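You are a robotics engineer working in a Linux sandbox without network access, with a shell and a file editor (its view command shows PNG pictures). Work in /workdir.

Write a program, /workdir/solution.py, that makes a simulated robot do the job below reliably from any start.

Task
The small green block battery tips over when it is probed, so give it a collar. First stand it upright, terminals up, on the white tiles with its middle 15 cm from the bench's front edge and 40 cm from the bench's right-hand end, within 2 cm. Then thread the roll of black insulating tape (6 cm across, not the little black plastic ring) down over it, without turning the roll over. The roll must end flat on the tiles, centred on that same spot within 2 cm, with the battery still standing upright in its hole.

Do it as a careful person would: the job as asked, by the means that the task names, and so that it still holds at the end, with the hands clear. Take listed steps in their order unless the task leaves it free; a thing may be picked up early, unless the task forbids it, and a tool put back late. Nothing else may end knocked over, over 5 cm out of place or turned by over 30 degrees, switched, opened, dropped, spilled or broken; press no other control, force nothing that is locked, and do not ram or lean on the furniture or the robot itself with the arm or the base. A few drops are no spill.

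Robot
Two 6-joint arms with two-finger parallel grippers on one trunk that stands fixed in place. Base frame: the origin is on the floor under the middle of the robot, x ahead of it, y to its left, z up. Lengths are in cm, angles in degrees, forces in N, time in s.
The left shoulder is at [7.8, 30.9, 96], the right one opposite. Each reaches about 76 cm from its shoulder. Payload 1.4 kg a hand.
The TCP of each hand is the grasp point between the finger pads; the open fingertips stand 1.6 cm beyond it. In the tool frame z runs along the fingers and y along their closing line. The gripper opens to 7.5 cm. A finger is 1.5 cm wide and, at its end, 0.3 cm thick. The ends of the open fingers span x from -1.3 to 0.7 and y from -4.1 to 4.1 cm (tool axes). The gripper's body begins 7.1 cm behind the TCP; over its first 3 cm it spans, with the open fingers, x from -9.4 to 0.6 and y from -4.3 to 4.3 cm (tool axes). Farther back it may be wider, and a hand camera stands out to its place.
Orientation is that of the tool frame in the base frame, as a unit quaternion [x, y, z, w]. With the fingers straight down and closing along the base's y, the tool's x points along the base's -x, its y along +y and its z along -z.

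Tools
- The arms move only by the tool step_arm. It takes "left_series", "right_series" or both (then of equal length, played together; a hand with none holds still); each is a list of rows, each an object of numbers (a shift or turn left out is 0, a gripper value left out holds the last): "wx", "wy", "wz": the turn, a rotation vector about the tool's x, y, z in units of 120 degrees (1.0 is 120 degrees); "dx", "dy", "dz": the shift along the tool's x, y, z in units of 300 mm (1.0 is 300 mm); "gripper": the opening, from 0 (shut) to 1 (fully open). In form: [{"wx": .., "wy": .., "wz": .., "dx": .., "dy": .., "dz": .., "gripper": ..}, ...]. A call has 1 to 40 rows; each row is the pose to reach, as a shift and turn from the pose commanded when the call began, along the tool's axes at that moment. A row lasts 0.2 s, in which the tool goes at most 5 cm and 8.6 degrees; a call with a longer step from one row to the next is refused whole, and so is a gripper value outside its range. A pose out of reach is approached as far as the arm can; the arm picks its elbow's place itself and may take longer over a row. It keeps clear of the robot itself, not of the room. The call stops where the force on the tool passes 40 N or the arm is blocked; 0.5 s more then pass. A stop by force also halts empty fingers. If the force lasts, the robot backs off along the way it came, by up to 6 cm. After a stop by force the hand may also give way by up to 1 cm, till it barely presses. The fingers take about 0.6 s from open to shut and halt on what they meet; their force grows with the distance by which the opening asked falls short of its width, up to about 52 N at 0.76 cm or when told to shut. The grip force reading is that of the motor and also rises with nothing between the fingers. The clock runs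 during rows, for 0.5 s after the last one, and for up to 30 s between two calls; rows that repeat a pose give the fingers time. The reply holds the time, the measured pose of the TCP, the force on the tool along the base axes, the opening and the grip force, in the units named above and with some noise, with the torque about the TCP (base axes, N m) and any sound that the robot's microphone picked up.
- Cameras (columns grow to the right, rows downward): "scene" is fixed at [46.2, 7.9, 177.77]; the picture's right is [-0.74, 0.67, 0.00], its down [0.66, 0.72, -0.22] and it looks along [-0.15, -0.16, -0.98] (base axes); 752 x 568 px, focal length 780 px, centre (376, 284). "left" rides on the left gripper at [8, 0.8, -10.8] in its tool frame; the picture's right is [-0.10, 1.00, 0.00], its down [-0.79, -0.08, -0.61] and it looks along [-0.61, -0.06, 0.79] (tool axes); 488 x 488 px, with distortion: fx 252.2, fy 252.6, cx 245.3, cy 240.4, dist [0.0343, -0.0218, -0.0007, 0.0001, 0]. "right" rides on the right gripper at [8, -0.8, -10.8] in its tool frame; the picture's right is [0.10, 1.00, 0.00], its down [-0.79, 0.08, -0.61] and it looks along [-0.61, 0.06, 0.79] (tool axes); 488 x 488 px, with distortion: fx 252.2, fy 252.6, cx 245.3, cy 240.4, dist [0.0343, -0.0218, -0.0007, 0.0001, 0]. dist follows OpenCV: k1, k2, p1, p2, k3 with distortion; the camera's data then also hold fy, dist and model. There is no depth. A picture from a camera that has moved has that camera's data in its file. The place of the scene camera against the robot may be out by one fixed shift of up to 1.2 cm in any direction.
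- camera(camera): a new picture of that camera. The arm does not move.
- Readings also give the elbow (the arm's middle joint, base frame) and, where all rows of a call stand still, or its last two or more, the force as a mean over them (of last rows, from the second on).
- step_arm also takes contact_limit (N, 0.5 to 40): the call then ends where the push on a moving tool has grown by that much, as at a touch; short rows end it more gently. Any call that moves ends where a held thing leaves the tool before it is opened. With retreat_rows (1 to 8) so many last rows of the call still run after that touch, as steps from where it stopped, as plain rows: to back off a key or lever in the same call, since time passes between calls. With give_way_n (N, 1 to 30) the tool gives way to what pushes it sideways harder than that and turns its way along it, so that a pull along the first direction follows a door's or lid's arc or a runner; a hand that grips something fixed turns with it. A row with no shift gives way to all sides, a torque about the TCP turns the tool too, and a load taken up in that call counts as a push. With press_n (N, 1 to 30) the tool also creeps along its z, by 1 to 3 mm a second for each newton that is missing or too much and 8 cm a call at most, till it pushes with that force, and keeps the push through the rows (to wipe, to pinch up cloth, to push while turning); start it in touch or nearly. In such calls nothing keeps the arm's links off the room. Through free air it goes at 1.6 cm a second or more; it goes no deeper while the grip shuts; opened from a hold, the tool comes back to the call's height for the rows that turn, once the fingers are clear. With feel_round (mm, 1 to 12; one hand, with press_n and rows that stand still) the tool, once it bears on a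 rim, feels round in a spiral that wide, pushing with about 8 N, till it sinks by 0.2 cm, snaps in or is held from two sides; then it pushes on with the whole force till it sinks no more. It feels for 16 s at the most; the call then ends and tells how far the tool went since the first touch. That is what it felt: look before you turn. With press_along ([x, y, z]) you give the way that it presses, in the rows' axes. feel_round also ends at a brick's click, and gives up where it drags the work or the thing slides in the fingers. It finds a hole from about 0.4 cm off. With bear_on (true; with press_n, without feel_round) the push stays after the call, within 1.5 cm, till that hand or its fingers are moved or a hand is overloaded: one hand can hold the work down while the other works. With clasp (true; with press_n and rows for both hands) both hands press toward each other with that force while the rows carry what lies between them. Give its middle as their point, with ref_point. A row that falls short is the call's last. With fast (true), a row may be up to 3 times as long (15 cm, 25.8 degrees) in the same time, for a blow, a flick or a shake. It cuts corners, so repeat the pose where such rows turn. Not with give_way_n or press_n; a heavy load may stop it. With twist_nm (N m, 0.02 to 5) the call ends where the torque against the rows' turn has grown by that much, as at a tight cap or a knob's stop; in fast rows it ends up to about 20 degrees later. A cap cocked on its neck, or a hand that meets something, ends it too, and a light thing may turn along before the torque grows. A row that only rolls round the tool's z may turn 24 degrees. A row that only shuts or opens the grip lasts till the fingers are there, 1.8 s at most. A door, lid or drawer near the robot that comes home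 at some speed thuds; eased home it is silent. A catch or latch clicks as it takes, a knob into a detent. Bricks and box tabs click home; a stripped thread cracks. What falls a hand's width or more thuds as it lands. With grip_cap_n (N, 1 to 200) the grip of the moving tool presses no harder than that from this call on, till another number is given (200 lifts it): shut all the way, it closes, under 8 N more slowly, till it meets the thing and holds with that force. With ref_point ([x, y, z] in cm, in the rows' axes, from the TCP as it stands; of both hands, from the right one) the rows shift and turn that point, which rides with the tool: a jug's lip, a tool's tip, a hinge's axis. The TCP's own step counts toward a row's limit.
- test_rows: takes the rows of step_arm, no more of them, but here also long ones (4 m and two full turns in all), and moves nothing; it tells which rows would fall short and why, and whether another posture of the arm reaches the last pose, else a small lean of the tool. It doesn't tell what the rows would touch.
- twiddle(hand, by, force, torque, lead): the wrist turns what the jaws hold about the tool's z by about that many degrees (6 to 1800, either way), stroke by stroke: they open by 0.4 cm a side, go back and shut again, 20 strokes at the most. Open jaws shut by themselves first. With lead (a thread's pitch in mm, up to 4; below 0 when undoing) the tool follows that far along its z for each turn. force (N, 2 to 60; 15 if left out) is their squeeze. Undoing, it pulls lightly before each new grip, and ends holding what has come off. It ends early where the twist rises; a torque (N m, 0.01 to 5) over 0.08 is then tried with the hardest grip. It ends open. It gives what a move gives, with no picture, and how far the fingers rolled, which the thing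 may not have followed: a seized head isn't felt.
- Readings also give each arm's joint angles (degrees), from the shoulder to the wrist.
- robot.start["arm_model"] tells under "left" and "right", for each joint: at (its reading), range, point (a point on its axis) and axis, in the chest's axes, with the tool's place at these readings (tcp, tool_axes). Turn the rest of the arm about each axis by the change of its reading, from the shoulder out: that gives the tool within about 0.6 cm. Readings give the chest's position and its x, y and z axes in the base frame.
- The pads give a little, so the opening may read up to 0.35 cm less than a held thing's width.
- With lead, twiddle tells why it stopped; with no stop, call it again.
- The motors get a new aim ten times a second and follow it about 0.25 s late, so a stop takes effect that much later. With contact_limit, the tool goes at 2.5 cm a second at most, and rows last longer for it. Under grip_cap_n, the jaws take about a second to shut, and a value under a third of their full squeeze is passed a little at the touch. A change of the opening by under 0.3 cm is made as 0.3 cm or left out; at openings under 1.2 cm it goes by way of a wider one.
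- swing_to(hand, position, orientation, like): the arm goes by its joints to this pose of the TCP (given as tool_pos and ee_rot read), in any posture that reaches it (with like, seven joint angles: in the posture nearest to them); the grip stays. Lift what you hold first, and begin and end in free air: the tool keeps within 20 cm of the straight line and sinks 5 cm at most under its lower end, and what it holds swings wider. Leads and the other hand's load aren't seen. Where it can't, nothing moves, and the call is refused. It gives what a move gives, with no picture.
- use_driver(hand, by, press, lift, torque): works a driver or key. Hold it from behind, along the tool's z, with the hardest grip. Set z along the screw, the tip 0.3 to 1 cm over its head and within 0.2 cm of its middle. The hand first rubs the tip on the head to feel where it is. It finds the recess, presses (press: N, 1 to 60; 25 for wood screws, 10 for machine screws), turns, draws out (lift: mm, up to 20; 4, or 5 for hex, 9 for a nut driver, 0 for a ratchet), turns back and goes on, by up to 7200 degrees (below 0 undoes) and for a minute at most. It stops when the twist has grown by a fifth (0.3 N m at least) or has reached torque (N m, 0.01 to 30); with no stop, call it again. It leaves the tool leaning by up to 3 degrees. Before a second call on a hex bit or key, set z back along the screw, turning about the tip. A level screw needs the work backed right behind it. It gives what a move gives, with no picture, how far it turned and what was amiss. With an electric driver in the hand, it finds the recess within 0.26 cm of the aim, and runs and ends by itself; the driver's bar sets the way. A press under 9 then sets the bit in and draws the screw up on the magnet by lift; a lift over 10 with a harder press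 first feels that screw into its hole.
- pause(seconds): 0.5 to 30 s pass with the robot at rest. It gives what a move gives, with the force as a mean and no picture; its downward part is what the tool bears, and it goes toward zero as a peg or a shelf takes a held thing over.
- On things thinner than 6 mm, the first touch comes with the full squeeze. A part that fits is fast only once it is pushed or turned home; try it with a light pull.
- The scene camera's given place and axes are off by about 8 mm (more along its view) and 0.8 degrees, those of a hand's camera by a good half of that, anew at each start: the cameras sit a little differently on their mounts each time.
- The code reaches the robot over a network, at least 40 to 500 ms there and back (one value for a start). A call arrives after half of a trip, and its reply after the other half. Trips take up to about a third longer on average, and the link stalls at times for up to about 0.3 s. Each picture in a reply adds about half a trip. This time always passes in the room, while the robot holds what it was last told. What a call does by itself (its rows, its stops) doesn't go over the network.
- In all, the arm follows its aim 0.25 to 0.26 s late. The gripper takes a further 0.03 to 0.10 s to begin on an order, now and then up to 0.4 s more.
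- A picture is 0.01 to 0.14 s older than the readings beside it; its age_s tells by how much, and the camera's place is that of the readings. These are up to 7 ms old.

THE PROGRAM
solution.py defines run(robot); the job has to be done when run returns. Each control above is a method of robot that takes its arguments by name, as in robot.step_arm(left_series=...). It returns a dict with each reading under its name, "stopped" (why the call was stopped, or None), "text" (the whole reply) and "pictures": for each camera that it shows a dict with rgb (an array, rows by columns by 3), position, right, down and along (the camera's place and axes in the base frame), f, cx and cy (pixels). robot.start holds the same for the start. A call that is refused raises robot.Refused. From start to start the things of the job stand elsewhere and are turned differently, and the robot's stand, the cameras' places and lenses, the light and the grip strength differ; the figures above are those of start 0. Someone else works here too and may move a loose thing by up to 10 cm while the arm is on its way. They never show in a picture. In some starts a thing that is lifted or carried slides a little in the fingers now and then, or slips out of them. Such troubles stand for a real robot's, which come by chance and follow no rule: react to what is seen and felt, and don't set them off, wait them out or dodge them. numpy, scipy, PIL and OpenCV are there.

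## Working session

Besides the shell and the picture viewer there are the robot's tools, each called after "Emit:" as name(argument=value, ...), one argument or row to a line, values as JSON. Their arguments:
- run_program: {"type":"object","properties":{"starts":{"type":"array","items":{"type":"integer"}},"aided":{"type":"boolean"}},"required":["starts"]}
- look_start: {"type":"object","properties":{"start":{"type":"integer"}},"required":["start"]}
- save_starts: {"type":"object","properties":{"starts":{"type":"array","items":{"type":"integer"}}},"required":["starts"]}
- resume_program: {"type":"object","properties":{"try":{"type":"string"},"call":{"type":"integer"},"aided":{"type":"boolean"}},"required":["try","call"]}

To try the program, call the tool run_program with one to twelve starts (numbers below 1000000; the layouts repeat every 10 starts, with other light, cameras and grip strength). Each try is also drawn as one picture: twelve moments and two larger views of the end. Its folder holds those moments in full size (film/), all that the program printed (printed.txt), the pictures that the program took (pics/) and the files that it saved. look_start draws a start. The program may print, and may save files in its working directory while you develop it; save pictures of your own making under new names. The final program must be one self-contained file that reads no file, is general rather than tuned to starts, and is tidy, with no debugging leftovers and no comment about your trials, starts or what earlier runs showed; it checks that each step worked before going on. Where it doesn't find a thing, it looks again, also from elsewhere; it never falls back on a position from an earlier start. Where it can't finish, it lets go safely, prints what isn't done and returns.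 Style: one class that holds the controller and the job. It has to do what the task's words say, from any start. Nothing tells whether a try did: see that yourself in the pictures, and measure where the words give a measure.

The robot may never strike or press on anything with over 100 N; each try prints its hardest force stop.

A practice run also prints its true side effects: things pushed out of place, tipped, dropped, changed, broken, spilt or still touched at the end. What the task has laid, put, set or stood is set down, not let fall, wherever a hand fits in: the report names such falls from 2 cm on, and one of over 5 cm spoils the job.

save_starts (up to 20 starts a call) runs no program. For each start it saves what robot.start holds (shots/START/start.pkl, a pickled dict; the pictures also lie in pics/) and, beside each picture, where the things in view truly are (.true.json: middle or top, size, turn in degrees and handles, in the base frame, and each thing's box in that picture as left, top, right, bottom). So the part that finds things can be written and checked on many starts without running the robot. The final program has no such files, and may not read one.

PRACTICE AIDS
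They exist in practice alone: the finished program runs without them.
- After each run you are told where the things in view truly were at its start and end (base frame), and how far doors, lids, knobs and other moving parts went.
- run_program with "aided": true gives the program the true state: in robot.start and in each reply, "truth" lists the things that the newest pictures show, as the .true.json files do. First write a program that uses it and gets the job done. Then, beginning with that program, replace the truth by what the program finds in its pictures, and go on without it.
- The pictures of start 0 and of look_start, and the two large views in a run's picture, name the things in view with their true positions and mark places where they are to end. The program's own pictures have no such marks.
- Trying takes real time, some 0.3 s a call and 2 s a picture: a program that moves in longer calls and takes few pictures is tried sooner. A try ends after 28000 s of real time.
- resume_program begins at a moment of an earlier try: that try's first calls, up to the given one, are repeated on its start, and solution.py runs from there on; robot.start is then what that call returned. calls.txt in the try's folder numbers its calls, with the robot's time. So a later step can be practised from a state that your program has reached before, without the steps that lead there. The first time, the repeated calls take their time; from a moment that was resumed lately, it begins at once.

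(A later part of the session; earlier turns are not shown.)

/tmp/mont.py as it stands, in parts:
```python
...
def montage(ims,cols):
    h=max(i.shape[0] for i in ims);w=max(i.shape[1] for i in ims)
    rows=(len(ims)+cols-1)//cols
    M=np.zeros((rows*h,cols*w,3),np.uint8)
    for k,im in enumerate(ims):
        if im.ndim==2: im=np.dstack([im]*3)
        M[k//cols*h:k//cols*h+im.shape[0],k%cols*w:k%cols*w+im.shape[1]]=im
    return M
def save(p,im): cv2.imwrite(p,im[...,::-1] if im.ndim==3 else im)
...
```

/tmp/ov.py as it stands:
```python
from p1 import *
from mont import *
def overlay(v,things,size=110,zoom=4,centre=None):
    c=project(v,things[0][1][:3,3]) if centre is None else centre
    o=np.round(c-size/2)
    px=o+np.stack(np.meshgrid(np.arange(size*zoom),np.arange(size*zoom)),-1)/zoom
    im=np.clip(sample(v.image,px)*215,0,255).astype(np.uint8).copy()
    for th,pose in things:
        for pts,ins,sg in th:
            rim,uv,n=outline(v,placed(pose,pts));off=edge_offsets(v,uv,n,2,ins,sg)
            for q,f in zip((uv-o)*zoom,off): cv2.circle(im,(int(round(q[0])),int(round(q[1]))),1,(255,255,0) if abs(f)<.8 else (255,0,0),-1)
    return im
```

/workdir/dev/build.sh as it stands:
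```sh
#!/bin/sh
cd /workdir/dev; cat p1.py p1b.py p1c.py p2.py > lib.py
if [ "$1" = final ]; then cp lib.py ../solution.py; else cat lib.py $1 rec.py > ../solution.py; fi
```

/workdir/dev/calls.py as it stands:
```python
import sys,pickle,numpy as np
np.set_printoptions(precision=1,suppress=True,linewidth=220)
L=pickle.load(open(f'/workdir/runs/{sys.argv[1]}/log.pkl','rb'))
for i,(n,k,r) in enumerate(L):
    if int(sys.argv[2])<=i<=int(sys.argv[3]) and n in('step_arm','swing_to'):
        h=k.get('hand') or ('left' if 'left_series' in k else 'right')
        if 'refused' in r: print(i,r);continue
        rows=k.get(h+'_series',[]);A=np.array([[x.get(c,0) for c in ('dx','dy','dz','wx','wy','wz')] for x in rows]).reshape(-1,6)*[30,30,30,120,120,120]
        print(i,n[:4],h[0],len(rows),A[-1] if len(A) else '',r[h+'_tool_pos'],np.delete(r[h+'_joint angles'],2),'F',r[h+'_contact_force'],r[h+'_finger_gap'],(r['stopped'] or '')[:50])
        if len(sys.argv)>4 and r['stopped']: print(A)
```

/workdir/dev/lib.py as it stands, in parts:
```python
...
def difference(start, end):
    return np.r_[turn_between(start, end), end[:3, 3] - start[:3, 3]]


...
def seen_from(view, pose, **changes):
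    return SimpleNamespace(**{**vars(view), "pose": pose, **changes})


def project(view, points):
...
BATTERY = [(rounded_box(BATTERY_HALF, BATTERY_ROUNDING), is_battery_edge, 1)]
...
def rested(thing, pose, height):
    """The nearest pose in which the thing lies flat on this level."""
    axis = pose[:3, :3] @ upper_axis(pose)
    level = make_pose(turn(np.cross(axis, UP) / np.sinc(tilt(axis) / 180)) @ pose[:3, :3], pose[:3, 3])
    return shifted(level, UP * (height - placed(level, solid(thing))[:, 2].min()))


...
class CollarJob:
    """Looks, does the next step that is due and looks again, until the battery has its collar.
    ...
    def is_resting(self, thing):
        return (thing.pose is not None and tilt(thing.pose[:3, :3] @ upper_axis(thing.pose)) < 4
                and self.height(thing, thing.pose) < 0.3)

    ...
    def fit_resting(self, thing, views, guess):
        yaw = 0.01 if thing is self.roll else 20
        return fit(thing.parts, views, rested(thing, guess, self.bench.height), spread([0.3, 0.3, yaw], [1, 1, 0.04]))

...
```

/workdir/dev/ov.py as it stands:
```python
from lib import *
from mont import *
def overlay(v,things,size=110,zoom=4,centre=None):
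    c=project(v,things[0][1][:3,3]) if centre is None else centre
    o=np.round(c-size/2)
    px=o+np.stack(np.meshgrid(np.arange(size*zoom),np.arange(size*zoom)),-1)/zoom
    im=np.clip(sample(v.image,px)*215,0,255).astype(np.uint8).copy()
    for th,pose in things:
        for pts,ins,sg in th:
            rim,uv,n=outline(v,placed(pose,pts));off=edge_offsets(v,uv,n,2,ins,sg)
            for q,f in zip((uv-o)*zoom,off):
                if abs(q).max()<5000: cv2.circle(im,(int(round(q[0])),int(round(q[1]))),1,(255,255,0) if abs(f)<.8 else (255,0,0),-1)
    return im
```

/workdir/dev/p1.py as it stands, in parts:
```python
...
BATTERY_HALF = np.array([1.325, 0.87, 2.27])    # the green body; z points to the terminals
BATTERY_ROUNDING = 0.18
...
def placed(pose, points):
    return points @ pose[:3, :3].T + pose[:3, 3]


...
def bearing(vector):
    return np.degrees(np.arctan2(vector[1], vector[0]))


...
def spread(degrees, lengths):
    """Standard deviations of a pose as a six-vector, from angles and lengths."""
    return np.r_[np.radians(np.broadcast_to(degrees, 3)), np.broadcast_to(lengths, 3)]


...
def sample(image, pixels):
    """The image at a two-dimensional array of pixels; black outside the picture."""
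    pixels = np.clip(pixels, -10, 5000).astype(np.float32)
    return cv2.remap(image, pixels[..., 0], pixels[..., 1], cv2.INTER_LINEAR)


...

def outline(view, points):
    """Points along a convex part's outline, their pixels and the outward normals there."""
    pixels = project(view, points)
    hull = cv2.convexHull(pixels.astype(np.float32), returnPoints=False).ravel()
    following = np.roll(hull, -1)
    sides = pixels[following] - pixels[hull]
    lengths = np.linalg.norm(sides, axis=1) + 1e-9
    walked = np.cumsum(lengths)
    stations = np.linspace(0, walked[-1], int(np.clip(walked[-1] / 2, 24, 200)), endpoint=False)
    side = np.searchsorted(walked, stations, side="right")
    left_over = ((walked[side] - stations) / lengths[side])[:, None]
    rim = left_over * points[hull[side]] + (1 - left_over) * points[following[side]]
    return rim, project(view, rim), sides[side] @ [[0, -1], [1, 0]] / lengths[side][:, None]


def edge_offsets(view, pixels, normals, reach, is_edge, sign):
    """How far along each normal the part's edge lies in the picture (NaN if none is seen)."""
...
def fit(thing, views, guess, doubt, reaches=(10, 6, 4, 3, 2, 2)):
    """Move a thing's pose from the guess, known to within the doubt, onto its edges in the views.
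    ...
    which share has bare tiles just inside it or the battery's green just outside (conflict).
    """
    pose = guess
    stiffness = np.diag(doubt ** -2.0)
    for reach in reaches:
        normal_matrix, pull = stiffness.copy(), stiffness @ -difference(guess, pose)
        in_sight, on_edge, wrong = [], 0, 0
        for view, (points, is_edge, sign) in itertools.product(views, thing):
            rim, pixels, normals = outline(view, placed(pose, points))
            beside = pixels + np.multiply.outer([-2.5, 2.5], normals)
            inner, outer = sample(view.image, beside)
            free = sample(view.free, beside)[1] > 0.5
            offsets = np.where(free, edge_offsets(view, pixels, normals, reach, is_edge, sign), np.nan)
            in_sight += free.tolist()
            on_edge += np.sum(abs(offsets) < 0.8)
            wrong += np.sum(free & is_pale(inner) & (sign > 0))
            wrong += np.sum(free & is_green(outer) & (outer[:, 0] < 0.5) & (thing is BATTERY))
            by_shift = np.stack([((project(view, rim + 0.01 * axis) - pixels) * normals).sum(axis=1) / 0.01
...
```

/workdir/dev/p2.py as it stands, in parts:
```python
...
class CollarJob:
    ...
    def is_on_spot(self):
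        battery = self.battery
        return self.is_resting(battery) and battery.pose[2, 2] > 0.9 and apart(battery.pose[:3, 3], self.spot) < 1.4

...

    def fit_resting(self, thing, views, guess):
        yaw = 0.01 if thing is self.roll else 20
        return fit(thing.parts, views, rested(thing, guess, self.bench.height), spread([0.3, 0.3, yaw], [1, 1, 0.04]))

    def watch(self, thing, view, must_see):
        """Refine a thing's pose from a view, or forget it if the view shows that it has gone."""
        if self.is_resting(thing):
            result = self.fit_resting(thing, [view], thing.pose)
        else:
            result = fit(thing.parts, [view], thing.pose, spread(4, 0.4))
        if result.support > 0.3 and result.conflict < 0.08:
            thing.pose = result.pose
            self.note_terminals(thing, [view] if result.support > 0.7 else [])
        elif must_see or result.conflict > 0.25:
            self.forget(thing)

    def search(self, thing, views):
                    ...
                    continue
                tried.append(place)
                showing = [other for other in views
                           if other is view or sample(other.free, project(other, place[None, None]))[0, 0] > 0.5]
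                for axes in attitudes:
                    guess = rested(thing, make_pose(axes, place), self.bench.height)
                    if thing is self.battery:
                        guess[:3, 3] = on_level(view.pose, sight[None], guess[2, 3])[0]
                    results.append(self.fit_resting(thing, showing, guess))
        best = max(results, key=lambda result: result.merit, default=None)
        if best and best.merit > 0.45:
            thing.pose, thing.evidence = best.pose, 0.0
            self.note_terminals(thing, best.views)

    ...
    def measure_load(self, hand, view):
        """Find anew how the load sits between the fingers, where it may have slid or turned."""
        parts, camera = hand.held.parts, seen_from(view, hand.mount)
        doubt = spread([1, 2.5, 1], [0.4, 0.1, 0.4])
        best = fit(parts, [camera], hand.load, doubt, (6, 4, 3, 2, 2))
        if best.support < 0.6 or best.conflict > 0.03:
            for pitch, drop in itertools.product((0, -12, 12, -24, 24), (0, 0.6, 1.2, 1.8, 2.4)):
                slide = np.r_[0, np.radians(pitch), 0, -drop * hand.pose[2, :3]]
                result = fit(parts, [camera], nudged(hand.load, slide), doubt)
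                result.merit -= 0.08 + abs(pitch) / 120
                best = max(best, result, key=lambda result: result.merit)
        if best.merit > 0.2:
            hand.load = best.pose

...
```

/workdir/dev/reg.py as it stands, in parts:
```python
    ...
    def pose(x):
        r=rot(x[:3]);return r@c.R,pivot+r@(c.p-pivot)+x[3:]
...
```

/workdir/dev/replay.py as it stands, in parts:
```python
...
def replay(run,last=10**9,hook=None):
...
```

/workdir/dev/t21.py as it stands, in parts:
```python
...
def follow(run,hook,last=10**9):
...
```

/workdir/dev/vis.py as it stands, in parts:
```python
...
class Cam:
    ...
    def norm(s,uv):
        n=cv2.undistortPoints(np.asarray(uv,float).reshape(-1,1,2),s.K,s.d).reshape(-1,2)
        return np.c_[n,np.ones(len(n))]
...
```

View /workdir/dev/m_a.png

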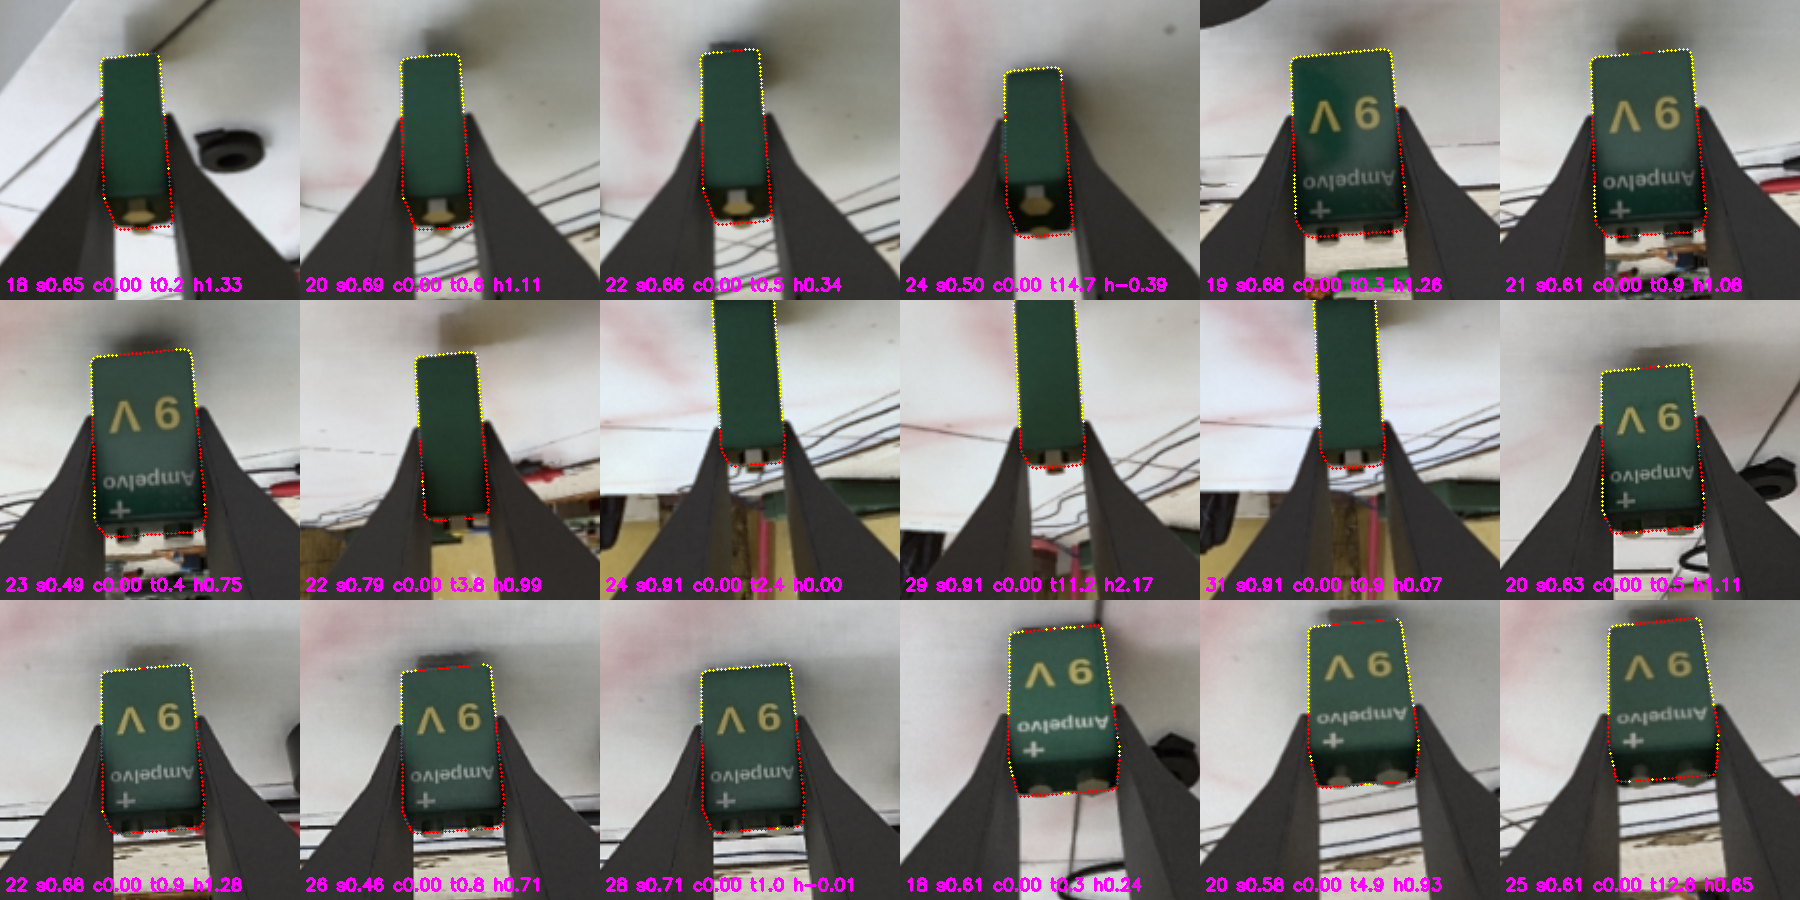

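```bash
cd /workdir/dev && sed -i 's/if best.support < 0.6 or best.conflict > 0.03:/if best.support < 0.45 or best.conflict > 0.03:/' p2.py && ./build.sh dbg.py && sed -n 6,22p ../runs/007_start6/trace.txt | cut -c1-130; python3 calls.py 007_start6 15 30 | cut -c1-170
```

```text
[16] look l n3 d0.15/0.1 B [-4.25 31.41  2.25] t0 y95 R [-7.97 13.1   0.97] t0 y0
[16] settle miss [ 0.03  0.03 -0.04] 0.3
[19] look l n4 d0.11/0.1 B held [-4.29 31.43  2.4 ] t6.3 in[ 0.51 -0.01  2.21] R [-7.97 13.1   0.97] t0 y0
[19] pick left battery h5 l20 gap 2.58
[20] carry miss [0.12 0.14 1.32]
[21] look l n3 d0.51/0.7 B held [0.21 0.56 3.26] t5.6 in[ 0.53 -0.01  2.33] R [-7.97 13.1   0.97] t0 y0
[25] settle miss [ 0.01 -0.05  0.1 ] 0.1
[26] look l n3 d0.04/0.1 B held [ 0.06 -0.11  3.04] t12.9 in[ 0.58 -0.02  2.41] R [-7.97 13.1   0.97] t0 y0
[27] settle miss [ 0.03 -0.06 -0.01] 0.2
[28] look l n3 d0.17/0.2 B held [ 0.03 -0.25  2.17] t11.0 in[ 0.59 -0.02  2.47] R [-7.97 13.1   0.97] t0 y0
[32] look l n3 d0.20/0.1 B [ 0.2  -0.31  2.25] t0 y74 R [-7.97 13.1   0.97] t0 y0
[35] look r n4 d0.11/0.5 B [ 0.2  -0.31  2.25] t0 y74 R [-7.95 13.11  0.95] t0 y-0
[37] settle miss [-0.05 -0.01 -0.14] 0.2
[38] look r n3 d0.17/0.2 B [ 0.2  -0.31  2.25] t0 y74 R [1.14 9.1  0.93] t0 y-0
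[38] pick right roll of tape h60 l20 gap 7.5
[42] look r n4 d0.09/0.2 B [ 0.2  -0.31  2.25] t0 y74 R [1.14 9.09 0.95] t0 y-0
[45] look l n4 d0.26/0.6 B [ 0.13 -0.33  2.26] t0 y74 R [1.11 9.07 0.97] t0 y0
16 step l 2 [0 0 0 0 0 0] [45.34, 26.82, 83.66] [  5.1  21.7 113.7  19.5  93.8   9.8] F [-1.1, 0.4, 0.6] 2.58 
17 step l 6 [-1.3 -0.1 -2.1  0.2 -1.3 -0.1] [45.31, 26.92, 85.11] [  5.   20.  112.3  22.6  93.9   9.8] F [-0.2, -0.6, -4.6] 2.58 
19 step l 36 [ -0.2 -32.7   0.   10.   -1.5  17. ] [49.09, -5.56, 86.66] [ 40.9  54.1  53.   46.1 100.7  24.8] F [-6.7, 5.8, -0.8] 2.58 
21 step l 5 [-0.4 -0.5 -0.8  1.3 -5.5 -0.6] [48.66, -5.83, 86.12] [ 41.8  49.8  63.3  36.7 102.1  24.9] F [5.6, -4.2, -0.1] 2.58 
22 step l 3 [-0.2 -0.1 -0.2  0.2 -0.5  0.3] [48.63, -5.91, 86.24] [ 41.9  49.3  64.1  36.  102.1  24.8] F [0.9, 0.1, -1.7] 2.58 
23 step l 4 [-0.3 -0.1 -0.4 -0.  -0.  -0.2] [48.6, -6.03, 86.77] [ 42.   49.   63.5  36.6 102.2  24.8] F [2.9, -2.5, -2.1] 2.58 
24 step l 4 [ 0.9  0.1  1.4 -0.5  0.9  0.4] [48.7, -6.12, 86.67] [ 42.   49.2  63.6  36.1 102.2  24.8] F [-5.7, 4.6, -0.5] 2.58 
26 step l 5 [ 0.4  0.5  0.8 -0.3  3.5 -0.5] [48.88, -6.15, 85.78] [ 41.5  53.1  57.5  41.1 101.1  24.9] F [-6.0, 5.1, -1.8] 2.58 
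28 step l 4 [0 0 0 0 0 0] [48.91, -6.19, 85.74] [ 41.5  53.1  57.6  40.9 101.1  25.1] F [-2.1, 2.7, -0.5] 5.28 
29 step l 11 [-3.2 -0.3 -5.7  0.  -0.1 -0. ] [49.01, -6.14, 92.4] [ 41.4  52.4  43.9  54.6 100.9  25. ] F [-7.0, 5.3, -1.8] 5.28 
30 step l 2 [0 0 0 0 0 0] [49.09, -6.16, 92.47] [ 41.3  53.2  42.1  55.8 100.9  25. ] F [-6.3, 4.7, -2.6] 7.5 
```

Emit:
run_program(
  starts=[103,104,105,106,100,101,102,107,108,109],
)

```text
start 103: the program ran to its end; ended at 138 s after 79 calls; force stops 0; side effects: none; picture: runs/008_start103/film.png
truly, at the start (base frame, cm): green block battery middle [42.6, 25.2, 82.0], turned -49.0 degrees; tiled bench top [83.8, 35.5, 79.6], turned -90.0 degrees; insulating tape middle [53.0, -13.5, 80.5], turned 96.0 degrees; black plastic ring middle [49.8, 22.0, 80.0], turned -90.0 degrees
truly, at the end (base frame, cm): green block battery middle [55.0, 0.8, 82.0], turned -45.0 degrees; tiled bench top [83.8, 35.5, 79.6], turned -90.0 degrees; insulating tape middle [55.0, 0.8, 80.5], turned 97.0 degrees; black plastic ring middle [49.8, 22.0, 80.0], turned -90.0 degrees
truly, parts that move: multimeter range dial turns from -120 (shut) to 80 (open) degrees: 0 at the start, 0 to 0 on the way, 0 at the end; multimeter zero knob turns from -90 (shut) to 90 (open) degrees: -60 at the start, -60 to -60 on the way, -60 at the end; desoldering pump plunger slides from 0 (shut) to 85 (open) mm: -0 at the start, -0 to -0 on the way, -0 at the end
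Done: the battery stands on its spot, with the roll flat around it.

start 104: the program ran to its end; ended at 132 s after 78 calls; force stops 0; side effects: none; picture: runs/008_start104/film.png
truly, at the start (base frame, cm): green block battery middle [51.9, 15.5, 82.0], turned -53.0 degrees; tiled bench top [83.8, 25.5, 79.6], turned -90.0 degrees; insulating tape middle [46.6, -4.1, 80.5], turned -75.0 degrees; black plastic ring middle [56.6, 22.6, 80.0], turned -90.0 degrees
truly, at the end (base frame, cm): green block battery middle [54.9, -9.2, 82.0], turned -60.0 degrees; tiled bench top [83.8, 25.5, 79.6], turned -90.0 degrees; insulating tape middle [55.0, -9.2, 80.5], turned -90.0 degrees; black plastic ring middle [56.6, 22.6, 80.0], turned -90.0 degrees
truly, parts that move: multimeter range dial turns from -120 (shut) to 80 (open) degrees: 0 at the start, 0 to 0 on the way, 0 at the end
Done: the battery stands on its spot, with the roll flat around it.

start 105: the program ran to its end; ended at 115 s after 68 calls; force stops 0; side effects: none; picture: runs/008_start105/film.png
truly, at the start (base frame, cm): green block battery middle [51.4, 10.5, 82.0], turned -84.0 degrees; tiled bench top [78.8, 25.5, 79.6], turned -90.0 degrees; insulating tape middle [45.2, 6.8, 80.5], turned 72.0 degrees; black plastic ring middle [51.6, 30.3, 80.0], turned -90.0 degrees; black test probe middle [63.3, 0.1, 80.2], turned 91.0 degrees
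truly, at the end (base frame, cm): green block battery middle [49.9, -9.2, 82.0], turned -121.0 degrees; tiled bench top [78.8, 25.5, 79.6], turned -90.0 degrees; insulating tape middle [49.9, -9.2, 80.5], turned 73.0 degrees; black plastic ring middle [51.6, 30.3, 80.0], turned -90.0 degrees; black test lead middle [63.8, -30.8, 79.9]; blue test lead middle [66.5, -31.3, 79.9]
truly, parts that move: multimeter range dial turns from -120 (shut) to 80 (open) degrees: 0 at the start, 0 to 0 on the way, 0 at the end; multimeter zero knob turns from -90 (shut) to 90 (open) degrees: -60 at the start, -60 to -60 on the way, -60 at the end
Done: the battery stands on its spot, with the roll flat around it.

start 106: the program ran to its end; ended at 115 s after 70 calls; force stops 0; side effects: none; picture: runs/008_start106/film.png
truly, at the start (base frame, cm): green block battery middle [45.4, 27.3, 82.0], turned -86.0 degrees; insulating tape middle [41.7, 9.0, 80.5], turned 104.0 degrees; black plastic ring middle [51.6, 31.7, 80.0], turned -90.0 degrees; black test probe middle [63.3, 5.1, 80.2], turned 91.0 degrees
truly, at the end (base frame, cm): green block battery middle [49.7, -4.1, 82.0], turned -104.0 degrees; tiled bench top [78.8, 30.5, 79.6], turned -90.0 degrees; insulating tape middle [49.7, -4.0, 80.5], turned 105.0 degrees; black plastic ring middle [51.6, 31.7, 80.0], turned -90.0 degrees; black test lead middle [63.8, -25.8, 79.9]; blue test lead middle [66.5, -26.3, 79.9]
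truly, parts that move: multimeter range dial turns from -120 (shut) to 80 (open) degrees: 0 at the start, 0 to 0 on the way, 0 at the end; multimeter zero knob turns from -90 (shut) to 90 (open) degrees: -60 at the start, -60 to -60 on the way, -60 at the end
Done: the battery stands on its spot, with the roll flat around it.

start 100: the program ran to its end; ended at 141 s after 84 calls; force stops 0; side effects: none; picture: runs/008_start100/film.png
truly, at the start (base frame, cm): green block battery middle [45.4, 1.9, 82.0], turned 59.0 degrees; tiled bench top [83.8, 35.5, 79.6], turned -90.0 degrees; insulating tape middle [43.2, -19.6, 80.5], turned -95.0 degrees
truly, at the end (base frame, cm): green block battery middle [54.7, 1.0, 82.0], turned 61.0 degrees; tiled bench top [83.8, 35.5, 79.6], turned -90.0 degrees; insulating tape middle [54.8, 0.8, 80.5], turned -104.0 degrees
truly, parts that move: multimeter range dial turns from -120 (shut) to 80 (open) degrees: 0 at the start, 0 to 0 on the way, 0 at the end; multimeter zero knob turns from -90 (shut) to 90 (open) degrees: -60 at the start, -60 to -60 on the way, -60 at the end
Done: the battery stands on its spot, with the roll flat around it.

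start 101: the program ran to its end; ended at 152 s after 93 calls; force stops 0; side effects: none; picture: runs/008_start101/film.png
truly, at the start (base frame, cm): green block battery middle [43.3, 22.8, 82.0], turned -79.0 degrees; tiled bench top [78.8, 30.5, 79.6], turned -90.0 degrees; insulating tape middle [56.6, 4.9, 80.5], turned 99.0 degrees; black plastic ring middle [51.6, 29.6, 80.0], turned -90.0 degrees; black test probe middle [63.3, 5.1, 80.2], turned 91.0 degrees
truly, at the end (base frame, cm): green block battery middle [49.6, -3.9, 82.0], turned -90.0 degrees; tiled bench top [78.8, 30.5, 79.6], turned -90.0 degrees; insulating tape middle [49.7, -3.9, 80.5], turned 84.0 degrees; black plastic ring middle [51.6, 29.6, 80.0], turned -90.0 degrees; black test lead middle [63.8, -25.8, 79.9]; blue test lead middle [66.5, -26.3, 79.9]
truly, parts that move: multimeter range dial turns from -120 (shut) to 80 (open) degrees: 0 at the start, 0 to 0 on the way, 0 at the end
Setback: the battery no longer stands on its spot.
Done: the battery stands on its spot, with the roll flat around it.

start 102: the program ran to its end; ended at 134 s after 70 calls; force stops 0; side effects: none; picture: runs/008_start102/film.png
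truly, at the start (base frame, cm): green block battery middle [40.5, 6.6, 82.0], turned -177.0 degrees; insulating tape middle [34.3, -8.2, 80.5], turned -59.0 degrees; black plastic ring middle [40.4, 12.0, 80.0], turned -90.0 degrees; black test probe middle [58.3, 0.1, 80.2], turned 91.0 degrees; red test probe middle [61.9, -1.4, 80.2], turned 87.0 degrees; black test lead middle [58.8, -30.8, 79.9]; soldering iron cord middle [62.3, 45.3, 80.5]; blue test lead middle [61.5, -31.3, 79.9]; blue rag middle [67.9, 43.0, 81.0], its own corners [[71.0, 49.2, 79.7], [79.5, 37.4, 81.7], [69.2, 40.5, 83.4], [57.6, 53.6, 80.0]], 27% lying open
truly, at the end (base frame, cm): green block battery middle [44.8, -9.2, 82.0], turned 180.0 degrees; tiled bench top [73.8, 25.5, 79.6], turned -90.0 degrees; insulating tape middle [44.7, -9.2, 80.5], turned -109.0 degrees; black plastic ring middle [40.4, 12.0, 80.0], turned -90.0 degrees; black test lead middle [58.8, -30.8, 79.9]; blue test lead middle [61.5, -31.3, 79.9]; soldering iron cord middle [62.3, 45.3, 80.5]; blue rag middle [67.9, 43.0, 81.0], its own corners [[71.0, 49.2, 79.7], [79.5, 37.4, 81.7], [69.2, 40.5, 83.4], [57.6, 53.6, 80.0]], 27% lying open
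truly, parts that move: multimeter range dial turns from -120 (shut) to 80 (open) degrees: 0 at the start, 0 to 0 on the way, 0 at the end; multimeter zero knob turns from -90 (shut) to 90 (open) degrees: -60 at the start, -60 to -60 on the way, -60 at the end
Setback: the roll of tape is no longer as it was.
Done: the battery stands on its spot, with the roll flat around it.

start 107: the program ran to its end; ended at 109 s after 69 calls; force stops 0; side effects: none; picture: runs/008_start107/film.png
truly, at the start (base frame, cm): green block battery middle [56.0, 4.5, 82.0], turned 17.0 degrees; tiled bench top [78.8, 35.5, 79.6], turned -90.0 degrees; insulating tape middle [54.6, -11.6, 80.5], turned 153.0 degrees; black plastic ring middle [51.6, 16.0, 80.0], turned -90.0 degrees; black test lead middle [63.8, -20.8, 79.9]; black test probe middle [63.3, 10.1, 80.2], turned 91.0 degrees; blue test lead middle [66.5, -21.3, 79.9]; red test probe middle [66.9, 8.6, 80.2], turned 87.0 degrees
truly, at the end (base frame, cm): green block battery middle [49.7, 0.9, 82.0], turned 31.0 degrees; tiled bench top [78.8, 35.5, 79.6], turned -90.0 degrees; insulating tape middle [49.7, 1.0, 80.5], turned 152.0 degrees; black plastic ring middle [51.6, 16.0, 80.0], turned -90.0 degrees; black test lead middle [63.8, -20.8, 79.9]
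truly, parts that move: multimeter range dial turns from -120 (shut) to 80 (open) degrees: 0 at the start, 0 to 0 on the way, 0 at the end; multimeter zero knob turns from -90 (shut) to 90 (open) degrees: -60 at the start, -60 to -60 on the way, -60 at the end; desoldering pump plunger slides from 0 (shut) to 85 (open) mm: -0 at the start, -0 to -0 on the way, -0 at the end
Done: the battery stands on its spot, with the roll flat around it.

start 108: the program ran to its end; ended at 111 s after 68 calls; force stops 0; side effects: none; picture: runs/008_start108/film.png
truly, at the start (base frame, cm): green block battery middle [32.9, 2.8, 82.0], turned -7.0 degrees; tiled bench top [73.8, 30.5, 79.6], turned -90.0 degrees; insulating tape middle [39.6, -11.1, 80.5], turned 120.0 degrees; black plastic ring middle [51.4, 17.0, 80.0], turned -90.0 degrees; black test probe middle [58.3, 5.1, 80.2], turned 91.0 degrees; black test lead middle [58.8, -25.8, 79.9]; red test probe middle [61.9, 3.6, 80.2], turned 87.0 degrees; blue test lead middle [61.5, -26.3, 79.9]
truly, at the end (base frame, cm): green block battery middle [44.7, -4.0, 82.0], turned -15.0 degrees; tiled bench top [73.8, 30.5, 79.6], turned -90.0 degrees; insulating tape middle [44.8, -4.0, 80.5], turned 120.0 degrees; black plastic ring middle [51.4, 17.0, 80.0], turned -90.0 degrees; black test lead middle [58.8, -25.8, 79.9]; blue test lead middle [61.5, -26.3, 79.9]; soldering iron cord middle [62.3, 50.3, 80.5]
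truly, parts that move: multimeter range dial turns from -120 (shut) to 80 (open) degrees: 0 at the start, 0 to 0 on the way, 0 at the end; multimeter zero knob turns from -90 (shut) to 90 (open) degrees: -60 at the start, -60 to -60 on the way, -60 at the end
Done: the battery stands on its spot, with the roll flat around it.

start 109: the program ran to its end; ended at 145 s after 71 calls; force stops 0; side effects: none; picture: runs/008_start109/film.png
truly, at the start (base frame, cm): green block battery middle [45.2, 32.5, 82.0], turned 127.0 degrees; tiled bench top [78.8, 35.5, 79.6], turned -90.0 degrees; insulating tape middle [44.2, 9.0, 80.5], turned 102.0 degrees; black plastic ring middle [51.6, 36.5, 80.0], turned -90.0 degrees; black test probe middle [63.3, 10.1, 80.2], turned 91.0 degrees
truly, at the end (base frame, cm): green block battery middle [49.8, 0.8, 82.0], turned 134.0 degrees; tiled bench top [78.8, 35.5, 79.6], turned -90.0 degrees; insulating tape middle [49.8, 0.8, 80.5], turned 12.0 degrees; black plastic ring middle [51.6, 36.5, 80.0], turned -90.0 degrees; black test lead middle [63.8, -20.8, 79.9]
truly, parts that move: multimeter range dial turns from -120 (shut) to 80 (open) degrees: 0 at the start, 0 to 0 on the way, 0 at the end; multimeter zero knob turns from -90 (shut) to 90 (open) degrees: -60 at the start, -60 to -60 on the way, -60 at the end
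Done: the battery stands on its spot, with the roll flat around it.
```

```bash
cd /workdir/dev; cat ../runs/008_start101/trace.txt | cut -c1-150 | sed -n 8,60p
```

```text
[19] look l n2 d0.02/0.1 B held [-6.43 26.77  3.45] t0.3 in[-0.03 -0.01  1.25] R [6.98 8.88 0.94] t0 y0
[19] pick left battery h11 l28 gap 2.58
[20] carry miss [-0.06 -0.04  1.52]
[21] look l n3 d0.39/0.6 B held [0.11 0.18 3.5 ] t0.5 in[-0.03 -0.02  1.25] R [6.8  8.9  0.96] t0 y-0
[22] settle miss [-0.17  0.05 -0.05] 0.6
[23] look l n3 d0.01/0.1 B held [-0.19  0.07  2.92] t0.5 in[-0.03 -0.02  1.24] R [6.78 8.89 0.96] t0 y-0
[25] look l n2 d0.08/0.2 B held [-0.04  0.11  2.24] t0.1 in[-0.02 -0.02  1.29] R [6.84 8.92 0.94] t0 y-0
[29] look l n3 d0.16/0.1 B [-0.12  0.07  2.26] t0 y91 R [6.86 8.91 0.95] t0 y-0
[31] look l n3 d0.21/0.7 B [-0.12  0.07  2.26] t0 y91 R [6.85 8.89 0.96] t0 y-0
[33] settle miss [-0.05 -0.12 -0.22] 0.2
[34] look l n2 d0.07/0.1 B [-0.12  0.07  2.26] t0 y91 R [6.86 8.87 0.93] t0 y-0
[36] settle miss [-0.04 -0.01 -0.04] 0.3
[37] look l n2 d0.20/0.1 B None R [6.84 8.9  0.96] t0 y0
[39] settle miss [ 0.13  0.03 -0.01] 0.3
[42] look l n2 d0.12/0.0 B None R held [6.72 9.04 1.78] t0.4 in[ 0.05 -0.02  1.03]
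[42] pick left roll of tape h-30 l28 gap 6.05
[43] carry miss [-0.17  0.16  1.04]
[44] look l n2 d0.07/0.3 B [-0.22  0.06  2.27] t0 y90 R held [ 4.78 11.84  2.04] t1.0 in[ 0.06 -0.02  1.02]
[45] settle miss [-0.12  0.06  0.09] 0.4
[46] look l n2 d0.00/0.0 B None R held [ 4.89 11.74  1.73] t0.2 in[ 0.05 -0.02  1.04]
[48] look l n2 d0.13/0.1 B None R held [ 5.   11.72  1.01] t0.2 in[ 0.06 -0.02  1.03]
[52] look l n3 d0.08/0.1 B [-0.1   0.05  2.27] t0 y97 R [ 5.06 11.72  1.02] t0 y-15
[54] look l n4 d0.24/0.3 B [-0.19  0.07  2.27] t0 y90 R [ 5.14 11.68  0.96] t0 y-15
[56] settle miss [0.12 0.03 0.13] 0.6
[57] look l n3 d0.02/0.1 B [-0.19  0.07  2.27] t0 y90 R [ 5.14 11.68  0.97] t0 y-15
[58] settle miss [-0.04 -0.04  0.  ] 0.2
[59] look l n3 d0.12/0.1 B [-0.19  0.07  2.27] t0 y90 R [ 5.14 11.63  0.96] t0 y-15
[59] settle miss [0.04 0.09 0.  ] 0.2
[62] look l n3 d0.12/0.1 B [-0.19  0.07  2.27] t0 y90 R held [ 4.99 11.77  1.75] t0.5 in[ 0.03 -0.01  1.18]
[62] pick left roll of tape h-75 l28 gap 6.05
[63] carry miss [ 0.02  0.08 -0.14]
[64] look l n3 d0.13/0.3 B [-0.09 -0.03  2.27] t0 y95 R held [-0.05  0.21  6.64] t0.2 in[ 0.05 -0.02  1.16]
[65] settle miss [ 0.14  0.06 -0.12] 0.3
[66] look l n3 d0.03/0.1 B [-0.01 -0.05  2.27] t0 y100 R held [0.06 0.05 6.55] t0.2 in[ 0.05 -0.02  1.16]
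[70] settle miss [-0.16  0.13 -0.39] 0.7
[71] look l n3 d0.09/0.2 B [-0.12  0.09  2.26] t0 y92 R held [-0.27  0.08  5.47] t0.8 in[ 0.05 -0.02  1.16]
[73] settle miss [-0.04  0.06 -0.16] 0.2
[74] look l n3 d0.08/0.1 B [-0.12  0.09  2.26] t0 y92 R held [-0.2   0.14  5.66] t0.2 in[ 0.05 -0.02  1.17]
[76] settle miss [-0.03  0.03  0.03] 0.1
[77] look l n3 d0.03/0.1 B [-0.12  0.09  2.26] t0 y92 R held [-0.12  0.1   5.93] t0.1 in[ 0.05 -0.02  1.16]
[79] look l n4 d0.13/0.1 B [-0.14  0.03  2.27] t0 y91 R held [-0.19  0.09  4.57] t0.1 in[ 0.05 -0.01  1.16]
[81] settle miss [ 0.09 -0.04  0.14] 0.2
[82] look l n3 d0.04/0.0 B [-0.14  0.05  2.27] t0 y91 R held [-0.06  0.03  3.66] t0.2 in[ 0.05 -0.02  1.16]
[86] settle miss [ 0.1  -0.05  0.1 ] 0.3
[87] look l n4 d0.13/0.1 B [-0.14  0.05  2.27] t0 y91 R held [-0.02  0.    2.12] t0.3 in[ 0.03 -0.02  1.19]
[89] look l n4 d0.17/0.3 B [-0.14  0.05  2.27] t0 y91 R held [-0.13  0.03  1.09] t0.3 in[ 0.02 -0.01  1.2 ]
[93] look l n3 d0.06/0.2 B [-0.14  0.05  2.27] t0 y91 R [-0.09  0.08  0.96] t0 y-15
```

View /workdir/runs/008_start101/film.png

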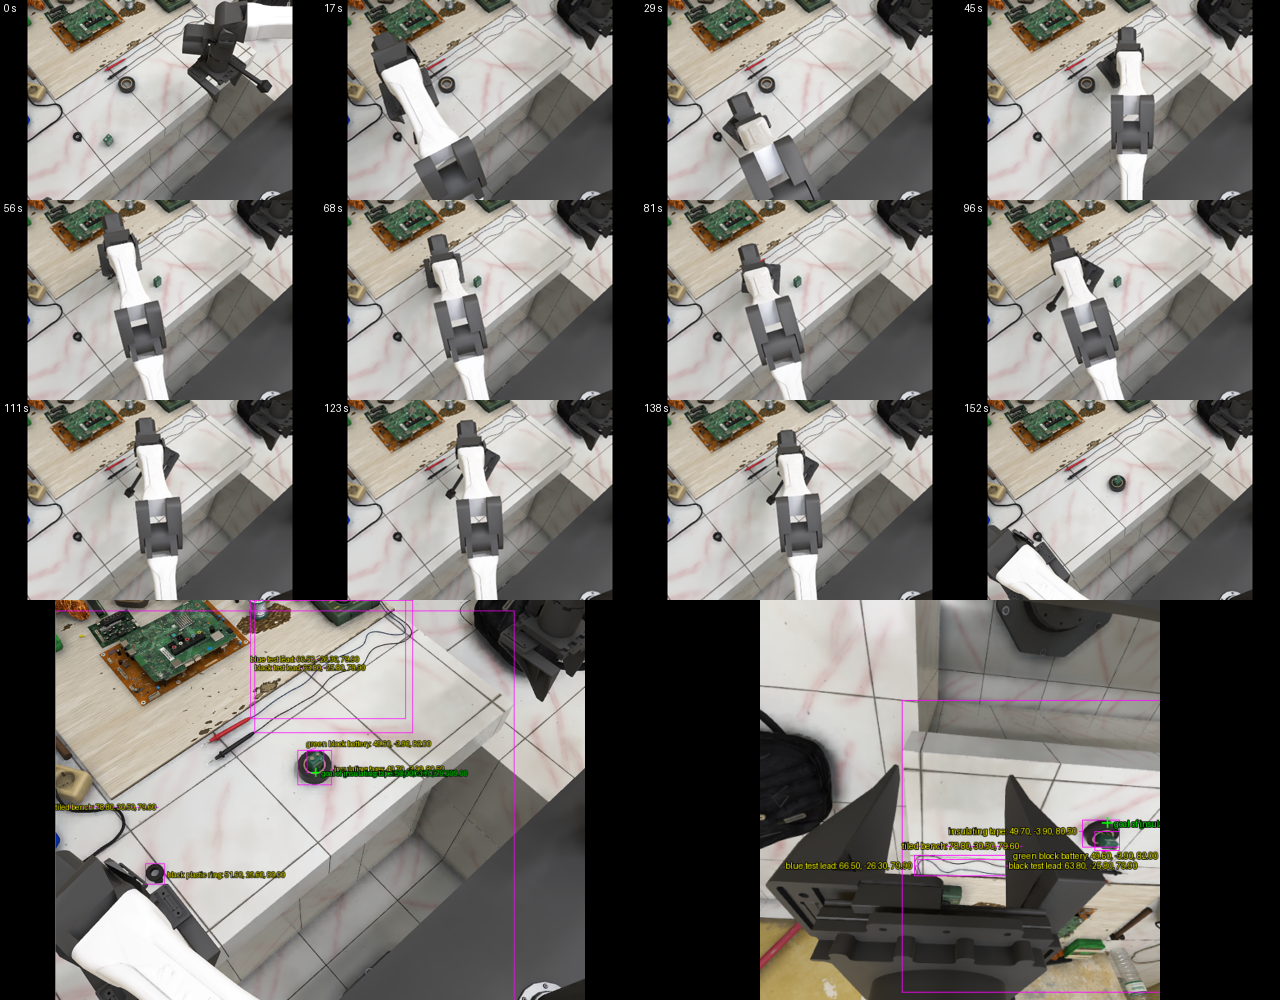

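```bash
cd /workdir/dev && cat > t22.py <<'E'
from replay import *
import lib
run=sys.argv[1];want=[int(a) for a in sys.argv[2:]];ims=[]
w=CollarJob.watch
def watch(j,thing,view,must):
    P=thing.pose;i=len(j.robot.log)
    if i in want and thing is j.battery:
        f=j.fit_resting(thing,[view],P);print(i,f.support,f.conflict,difference(P,f.pose))
        v=seen_from(view,view.pose,image=view.image*(.6+.4*view.free[...,None]))
        ims.append(overlay(v,[(BATTERY,P)],100,4));ims.append(overlay(v,[(BATTERY,f.pose)],100,4,project(view,P[:3,3])))
    w(j,thing,view,must)
CollarJob.watch=watch
replay(run,max(want));save('m_a.png',montage(ims,4))
E
python3 t22.py 008_start101 37 46 64 66
```

```text
37 0.6728971962616822 0.27102803738317754 [0.   0.   0.   0.01 0.01 0.  ]
Setback: the battery no longer stands on its spot.
46 0.5686274509803921 0.27450980392156865 [-0.    0.    0.    0.    0.02 -0.  ]
64 0.6666666666666666 0.0 [ 0.  -0.   0.1  0.1 -0.1 -0. ]
66 0.847457627118644 0.0 [-0.    0.    0.08  0.08 -0.02 -0.  ]
```

View /workdir/dev/m_a.png

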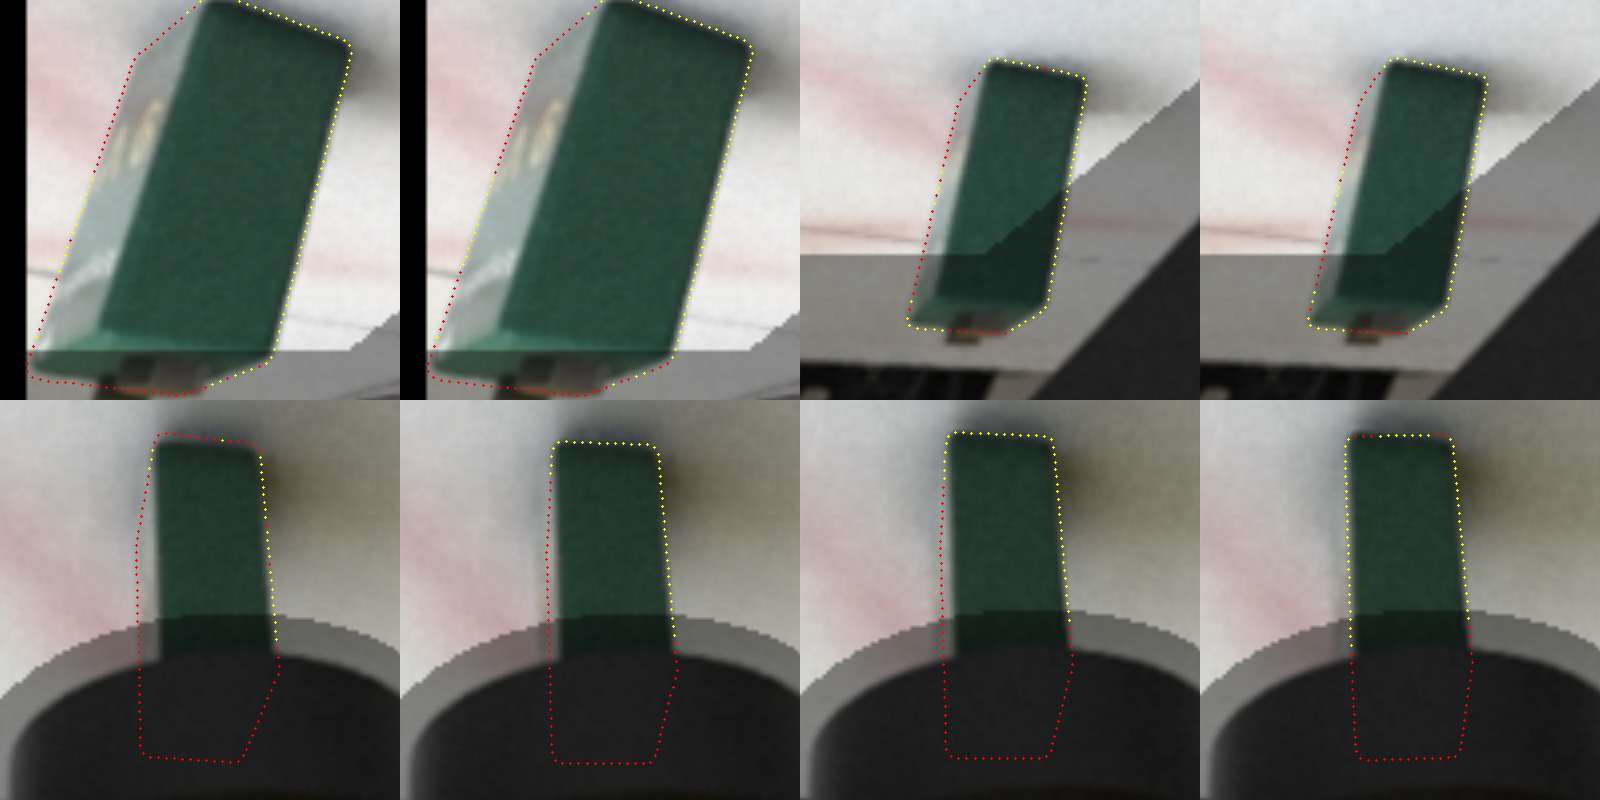

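```bash
cd /workdir/dev && cat > ed.py <<'E'
def sub(path, pairs):
    s=open('/workdir/dev/'+path).read()
    for a,b in pairs:
        assert s.count(a)==1,(path,a,s.count(a))
        s=s.replace(a,b)
    open('/workdir/dev/'+path,'w').write(s)
E
python3 - <<'E'
from ed import sub
sub('p1.py',[
('''def outline(view, points):
''','''def green_part(view, pose, points):
    """The battery's points that face the camera: at a glancing angle its gloss mirrors the tiles."""
    core = BATTERY_HALF - BATTERY_ROUNDING
    normals = (points - np.clip(points, -core, core)) / BATTERY_ROUNDING
    towards = (view.pose[:3, 3] - pose[:3, 3]) @ pose[:3, :3] - points
    facing = (normals * towards).sum(axis=1) / np.linalg.norm(towards, axis=1)
    return points[facing > min(0.28, np.median(facing) + 0.5)]


def outline(view, points):
'''),
('''            rim, pixels, normals = outline(view, placed(pose, points))
            beside''','''            if thing is BATTERY:
                points = green_part(view, pose, points)
            rim, pixels, normals = outline(view, placed(pose, points))
            beside'''),
])
sub('p2.py',[
('''    def fit_resting(self, thing, views, guess):
        yaw = 0.01 if thing is self.roll else 20
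        return fit(thing.parts, views, rested(thing, guess, self.bench.height), spread([0.3, 0.3, yaw], [1, 1, 0.04]))
''','''    def fit_resting(self, thing, views, guess, swivel):
        doubt = spread([0.3, 0.3, swivel if thing is self.battery else 0.01], [1, 1, 0.04])
        return fit(thing.parts, views, rested(thing, guess, self.bench.height), doubt)
'''),
('self.fit_resting(thing, [view], thing.pose)','self.fit_resting(thing, [view], thing.pose, 3)'),
('self.fit_resting(thing, showing, guess)','self.fit_resting(thing, showing, guess, 20)'),
('''        elif must_see or result.conflict > 0.25:''','''        elif must_see or result.conflict > max(0.2, 0.6 * result.support):'''),
])
sub('ov.py',[("rim,uv,n=outline(v,placed(pose,pts))","rim,uv,n=outline(v,placed(pose,green_part(v,pose,pts) if th is BATTERY else pts))")])
E
./build.sh dbg.py; cat > t23.py <<'E'
# resting battery: repeatability of the fit over all looks after it was set down, and mean edge offsets
from t21 import *
import glob
for run in sys.argv[1:]:
    out=[]
    def hook(j,i,h,v):
        b=j.battery
        if b.pose is None and h.held is not b: out.append([i]+[np.nan]*7);return
        if b.pose is not None and j.is_on_spot() and sample(v.free,project(v,placed(b.pose,np.array([[[0,0,-1.8]]]))))[0,0]>.5:
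            f=j.fit_resting(b,[v],b.pose,3)
            rim,uv,n=outline(v,placed(f.pose,green_part(v,f.pose,BATTERY[0][0])));off=edge_offsets(v,uv,n,2,is_battery_edge,1)
            d=np.linalg.norm(v.pose[:3,3]-b.pose[:3,3])/252
            out.append([i,*(b.pose[:2,3]-j.spot[:2]),bearing(b.pose[:3,0]),f.support,f.conflict,np.nanmean(off)*d,h.held is not None])
    follow(run,hook);o=np.array(out,float);k=o[:,7]==1
    print(run,'lost',np.isnan(o[:,1]).sum(),'sd',np.nanstd(o[:,1:4],0),'held-free',np.nanmean(o[k,1:3],0)-np.nanmean(o[~k,1:3],0),'sup',np.nanmin(o[:,4]).round(2),'con',np.nanmax(o[:,5]).round(2),'off',np.nanmean(o[~k,6]).round(3))
E
python3 t23.py 008_start10{0,1,2,3,4} 2>/dev/null & python3 t23.py 008_start10{5,6,7,8,9} 2>/dev/null; wait
```

```text
008_start105 lost 0 sd [0.01 0.02 0.23] held-free [-0.01  0.04] sup 0.21 con 0.27 off 0.006
008_start106 lost 0 sd [0.01 0.03 0.14] held-free [ 0.01 -0.02] sup 0.16 con 0.17 off 0.004
008_start107 lost 0 sd [0.04 0.05 1.13] held-free [0.03 0.  ] sup 0.31 con 0.04 off 0.013
008_start108 lost 0 sd [0.02 0.01 0.69] held-free [0.01 0.01] sup 0.25 con 0.03 off 0.004
008_start109 lost 0 sd [0.02 0.06 1.03] held-free [0.02 0.04] sup 0.18 con 0.09 off 0.004
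008_start100 lost 1 sd [0.05 0.08 0.42] held-free [-0.02 -0.13] sup 0.0 con 0.18 off 0.012
008_start101 lost 0 sd [0.06 0.05 2.25] held-free [0.05 0.02] sup 0.31 con 0.1 off 0.008
008_start102 lost 0 sd [0.03 0.02 1.09] held-free [-0.04  0.01] sup 0.34 con 0.09 off 0.011
008_start103 lost 0 sd [0.06 0.1  0.53] held-free [-0.01 -0.09] sup 0.27 con 0.06 off 0.021
008_start104 lost 0 sd [0.03 0.05 0.54] held-free [-0.   -0.08] sup 0.25 con 0.14 off 0.005
```

```bash
cd /workdir/dev && cat > t24.py <<'E'
from t21 import *
ims=[];w=CollarJob.watch
def watch(j,thing,view,must):
    P=thing.pose;i=len(j.robot.log)
    if thing is j.battery and j.is_resting(thing):
        f=j.fit_resting(thing,[view],P,3)
        if f.conflict>.06 or (np.linalg.norm(difference(P,f.pose)[3:5])>.13 and j.is_on_spot()):
            v=seen_from(view,view.pose,image=view.image*(.6+.4*view.free[...,None]))
            im=overlay(v,[(BATTERY,f.pose)],100,3,project(view,P[:3,3]));ims.append(im)
            cv2.putText(im,f'{run[-3:]}/{i} s{f.support:.2f} c{f.conflict:.2f} d{np.linalg.norm(difference(P,f.pose)[3:5]):.2f}',(3,15),0,.5,(255,0,255),2)
    w(j,thing,view,must)
CollarJob.watch=watch
for run in sys.argv[1:]: follow(run,lambda *a:0)
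save('m_a.png',montage(ims[:24],6))
E
python3 t24.py 008_start10{0,1,3,5,6,4}
```

```text
(no output)
```

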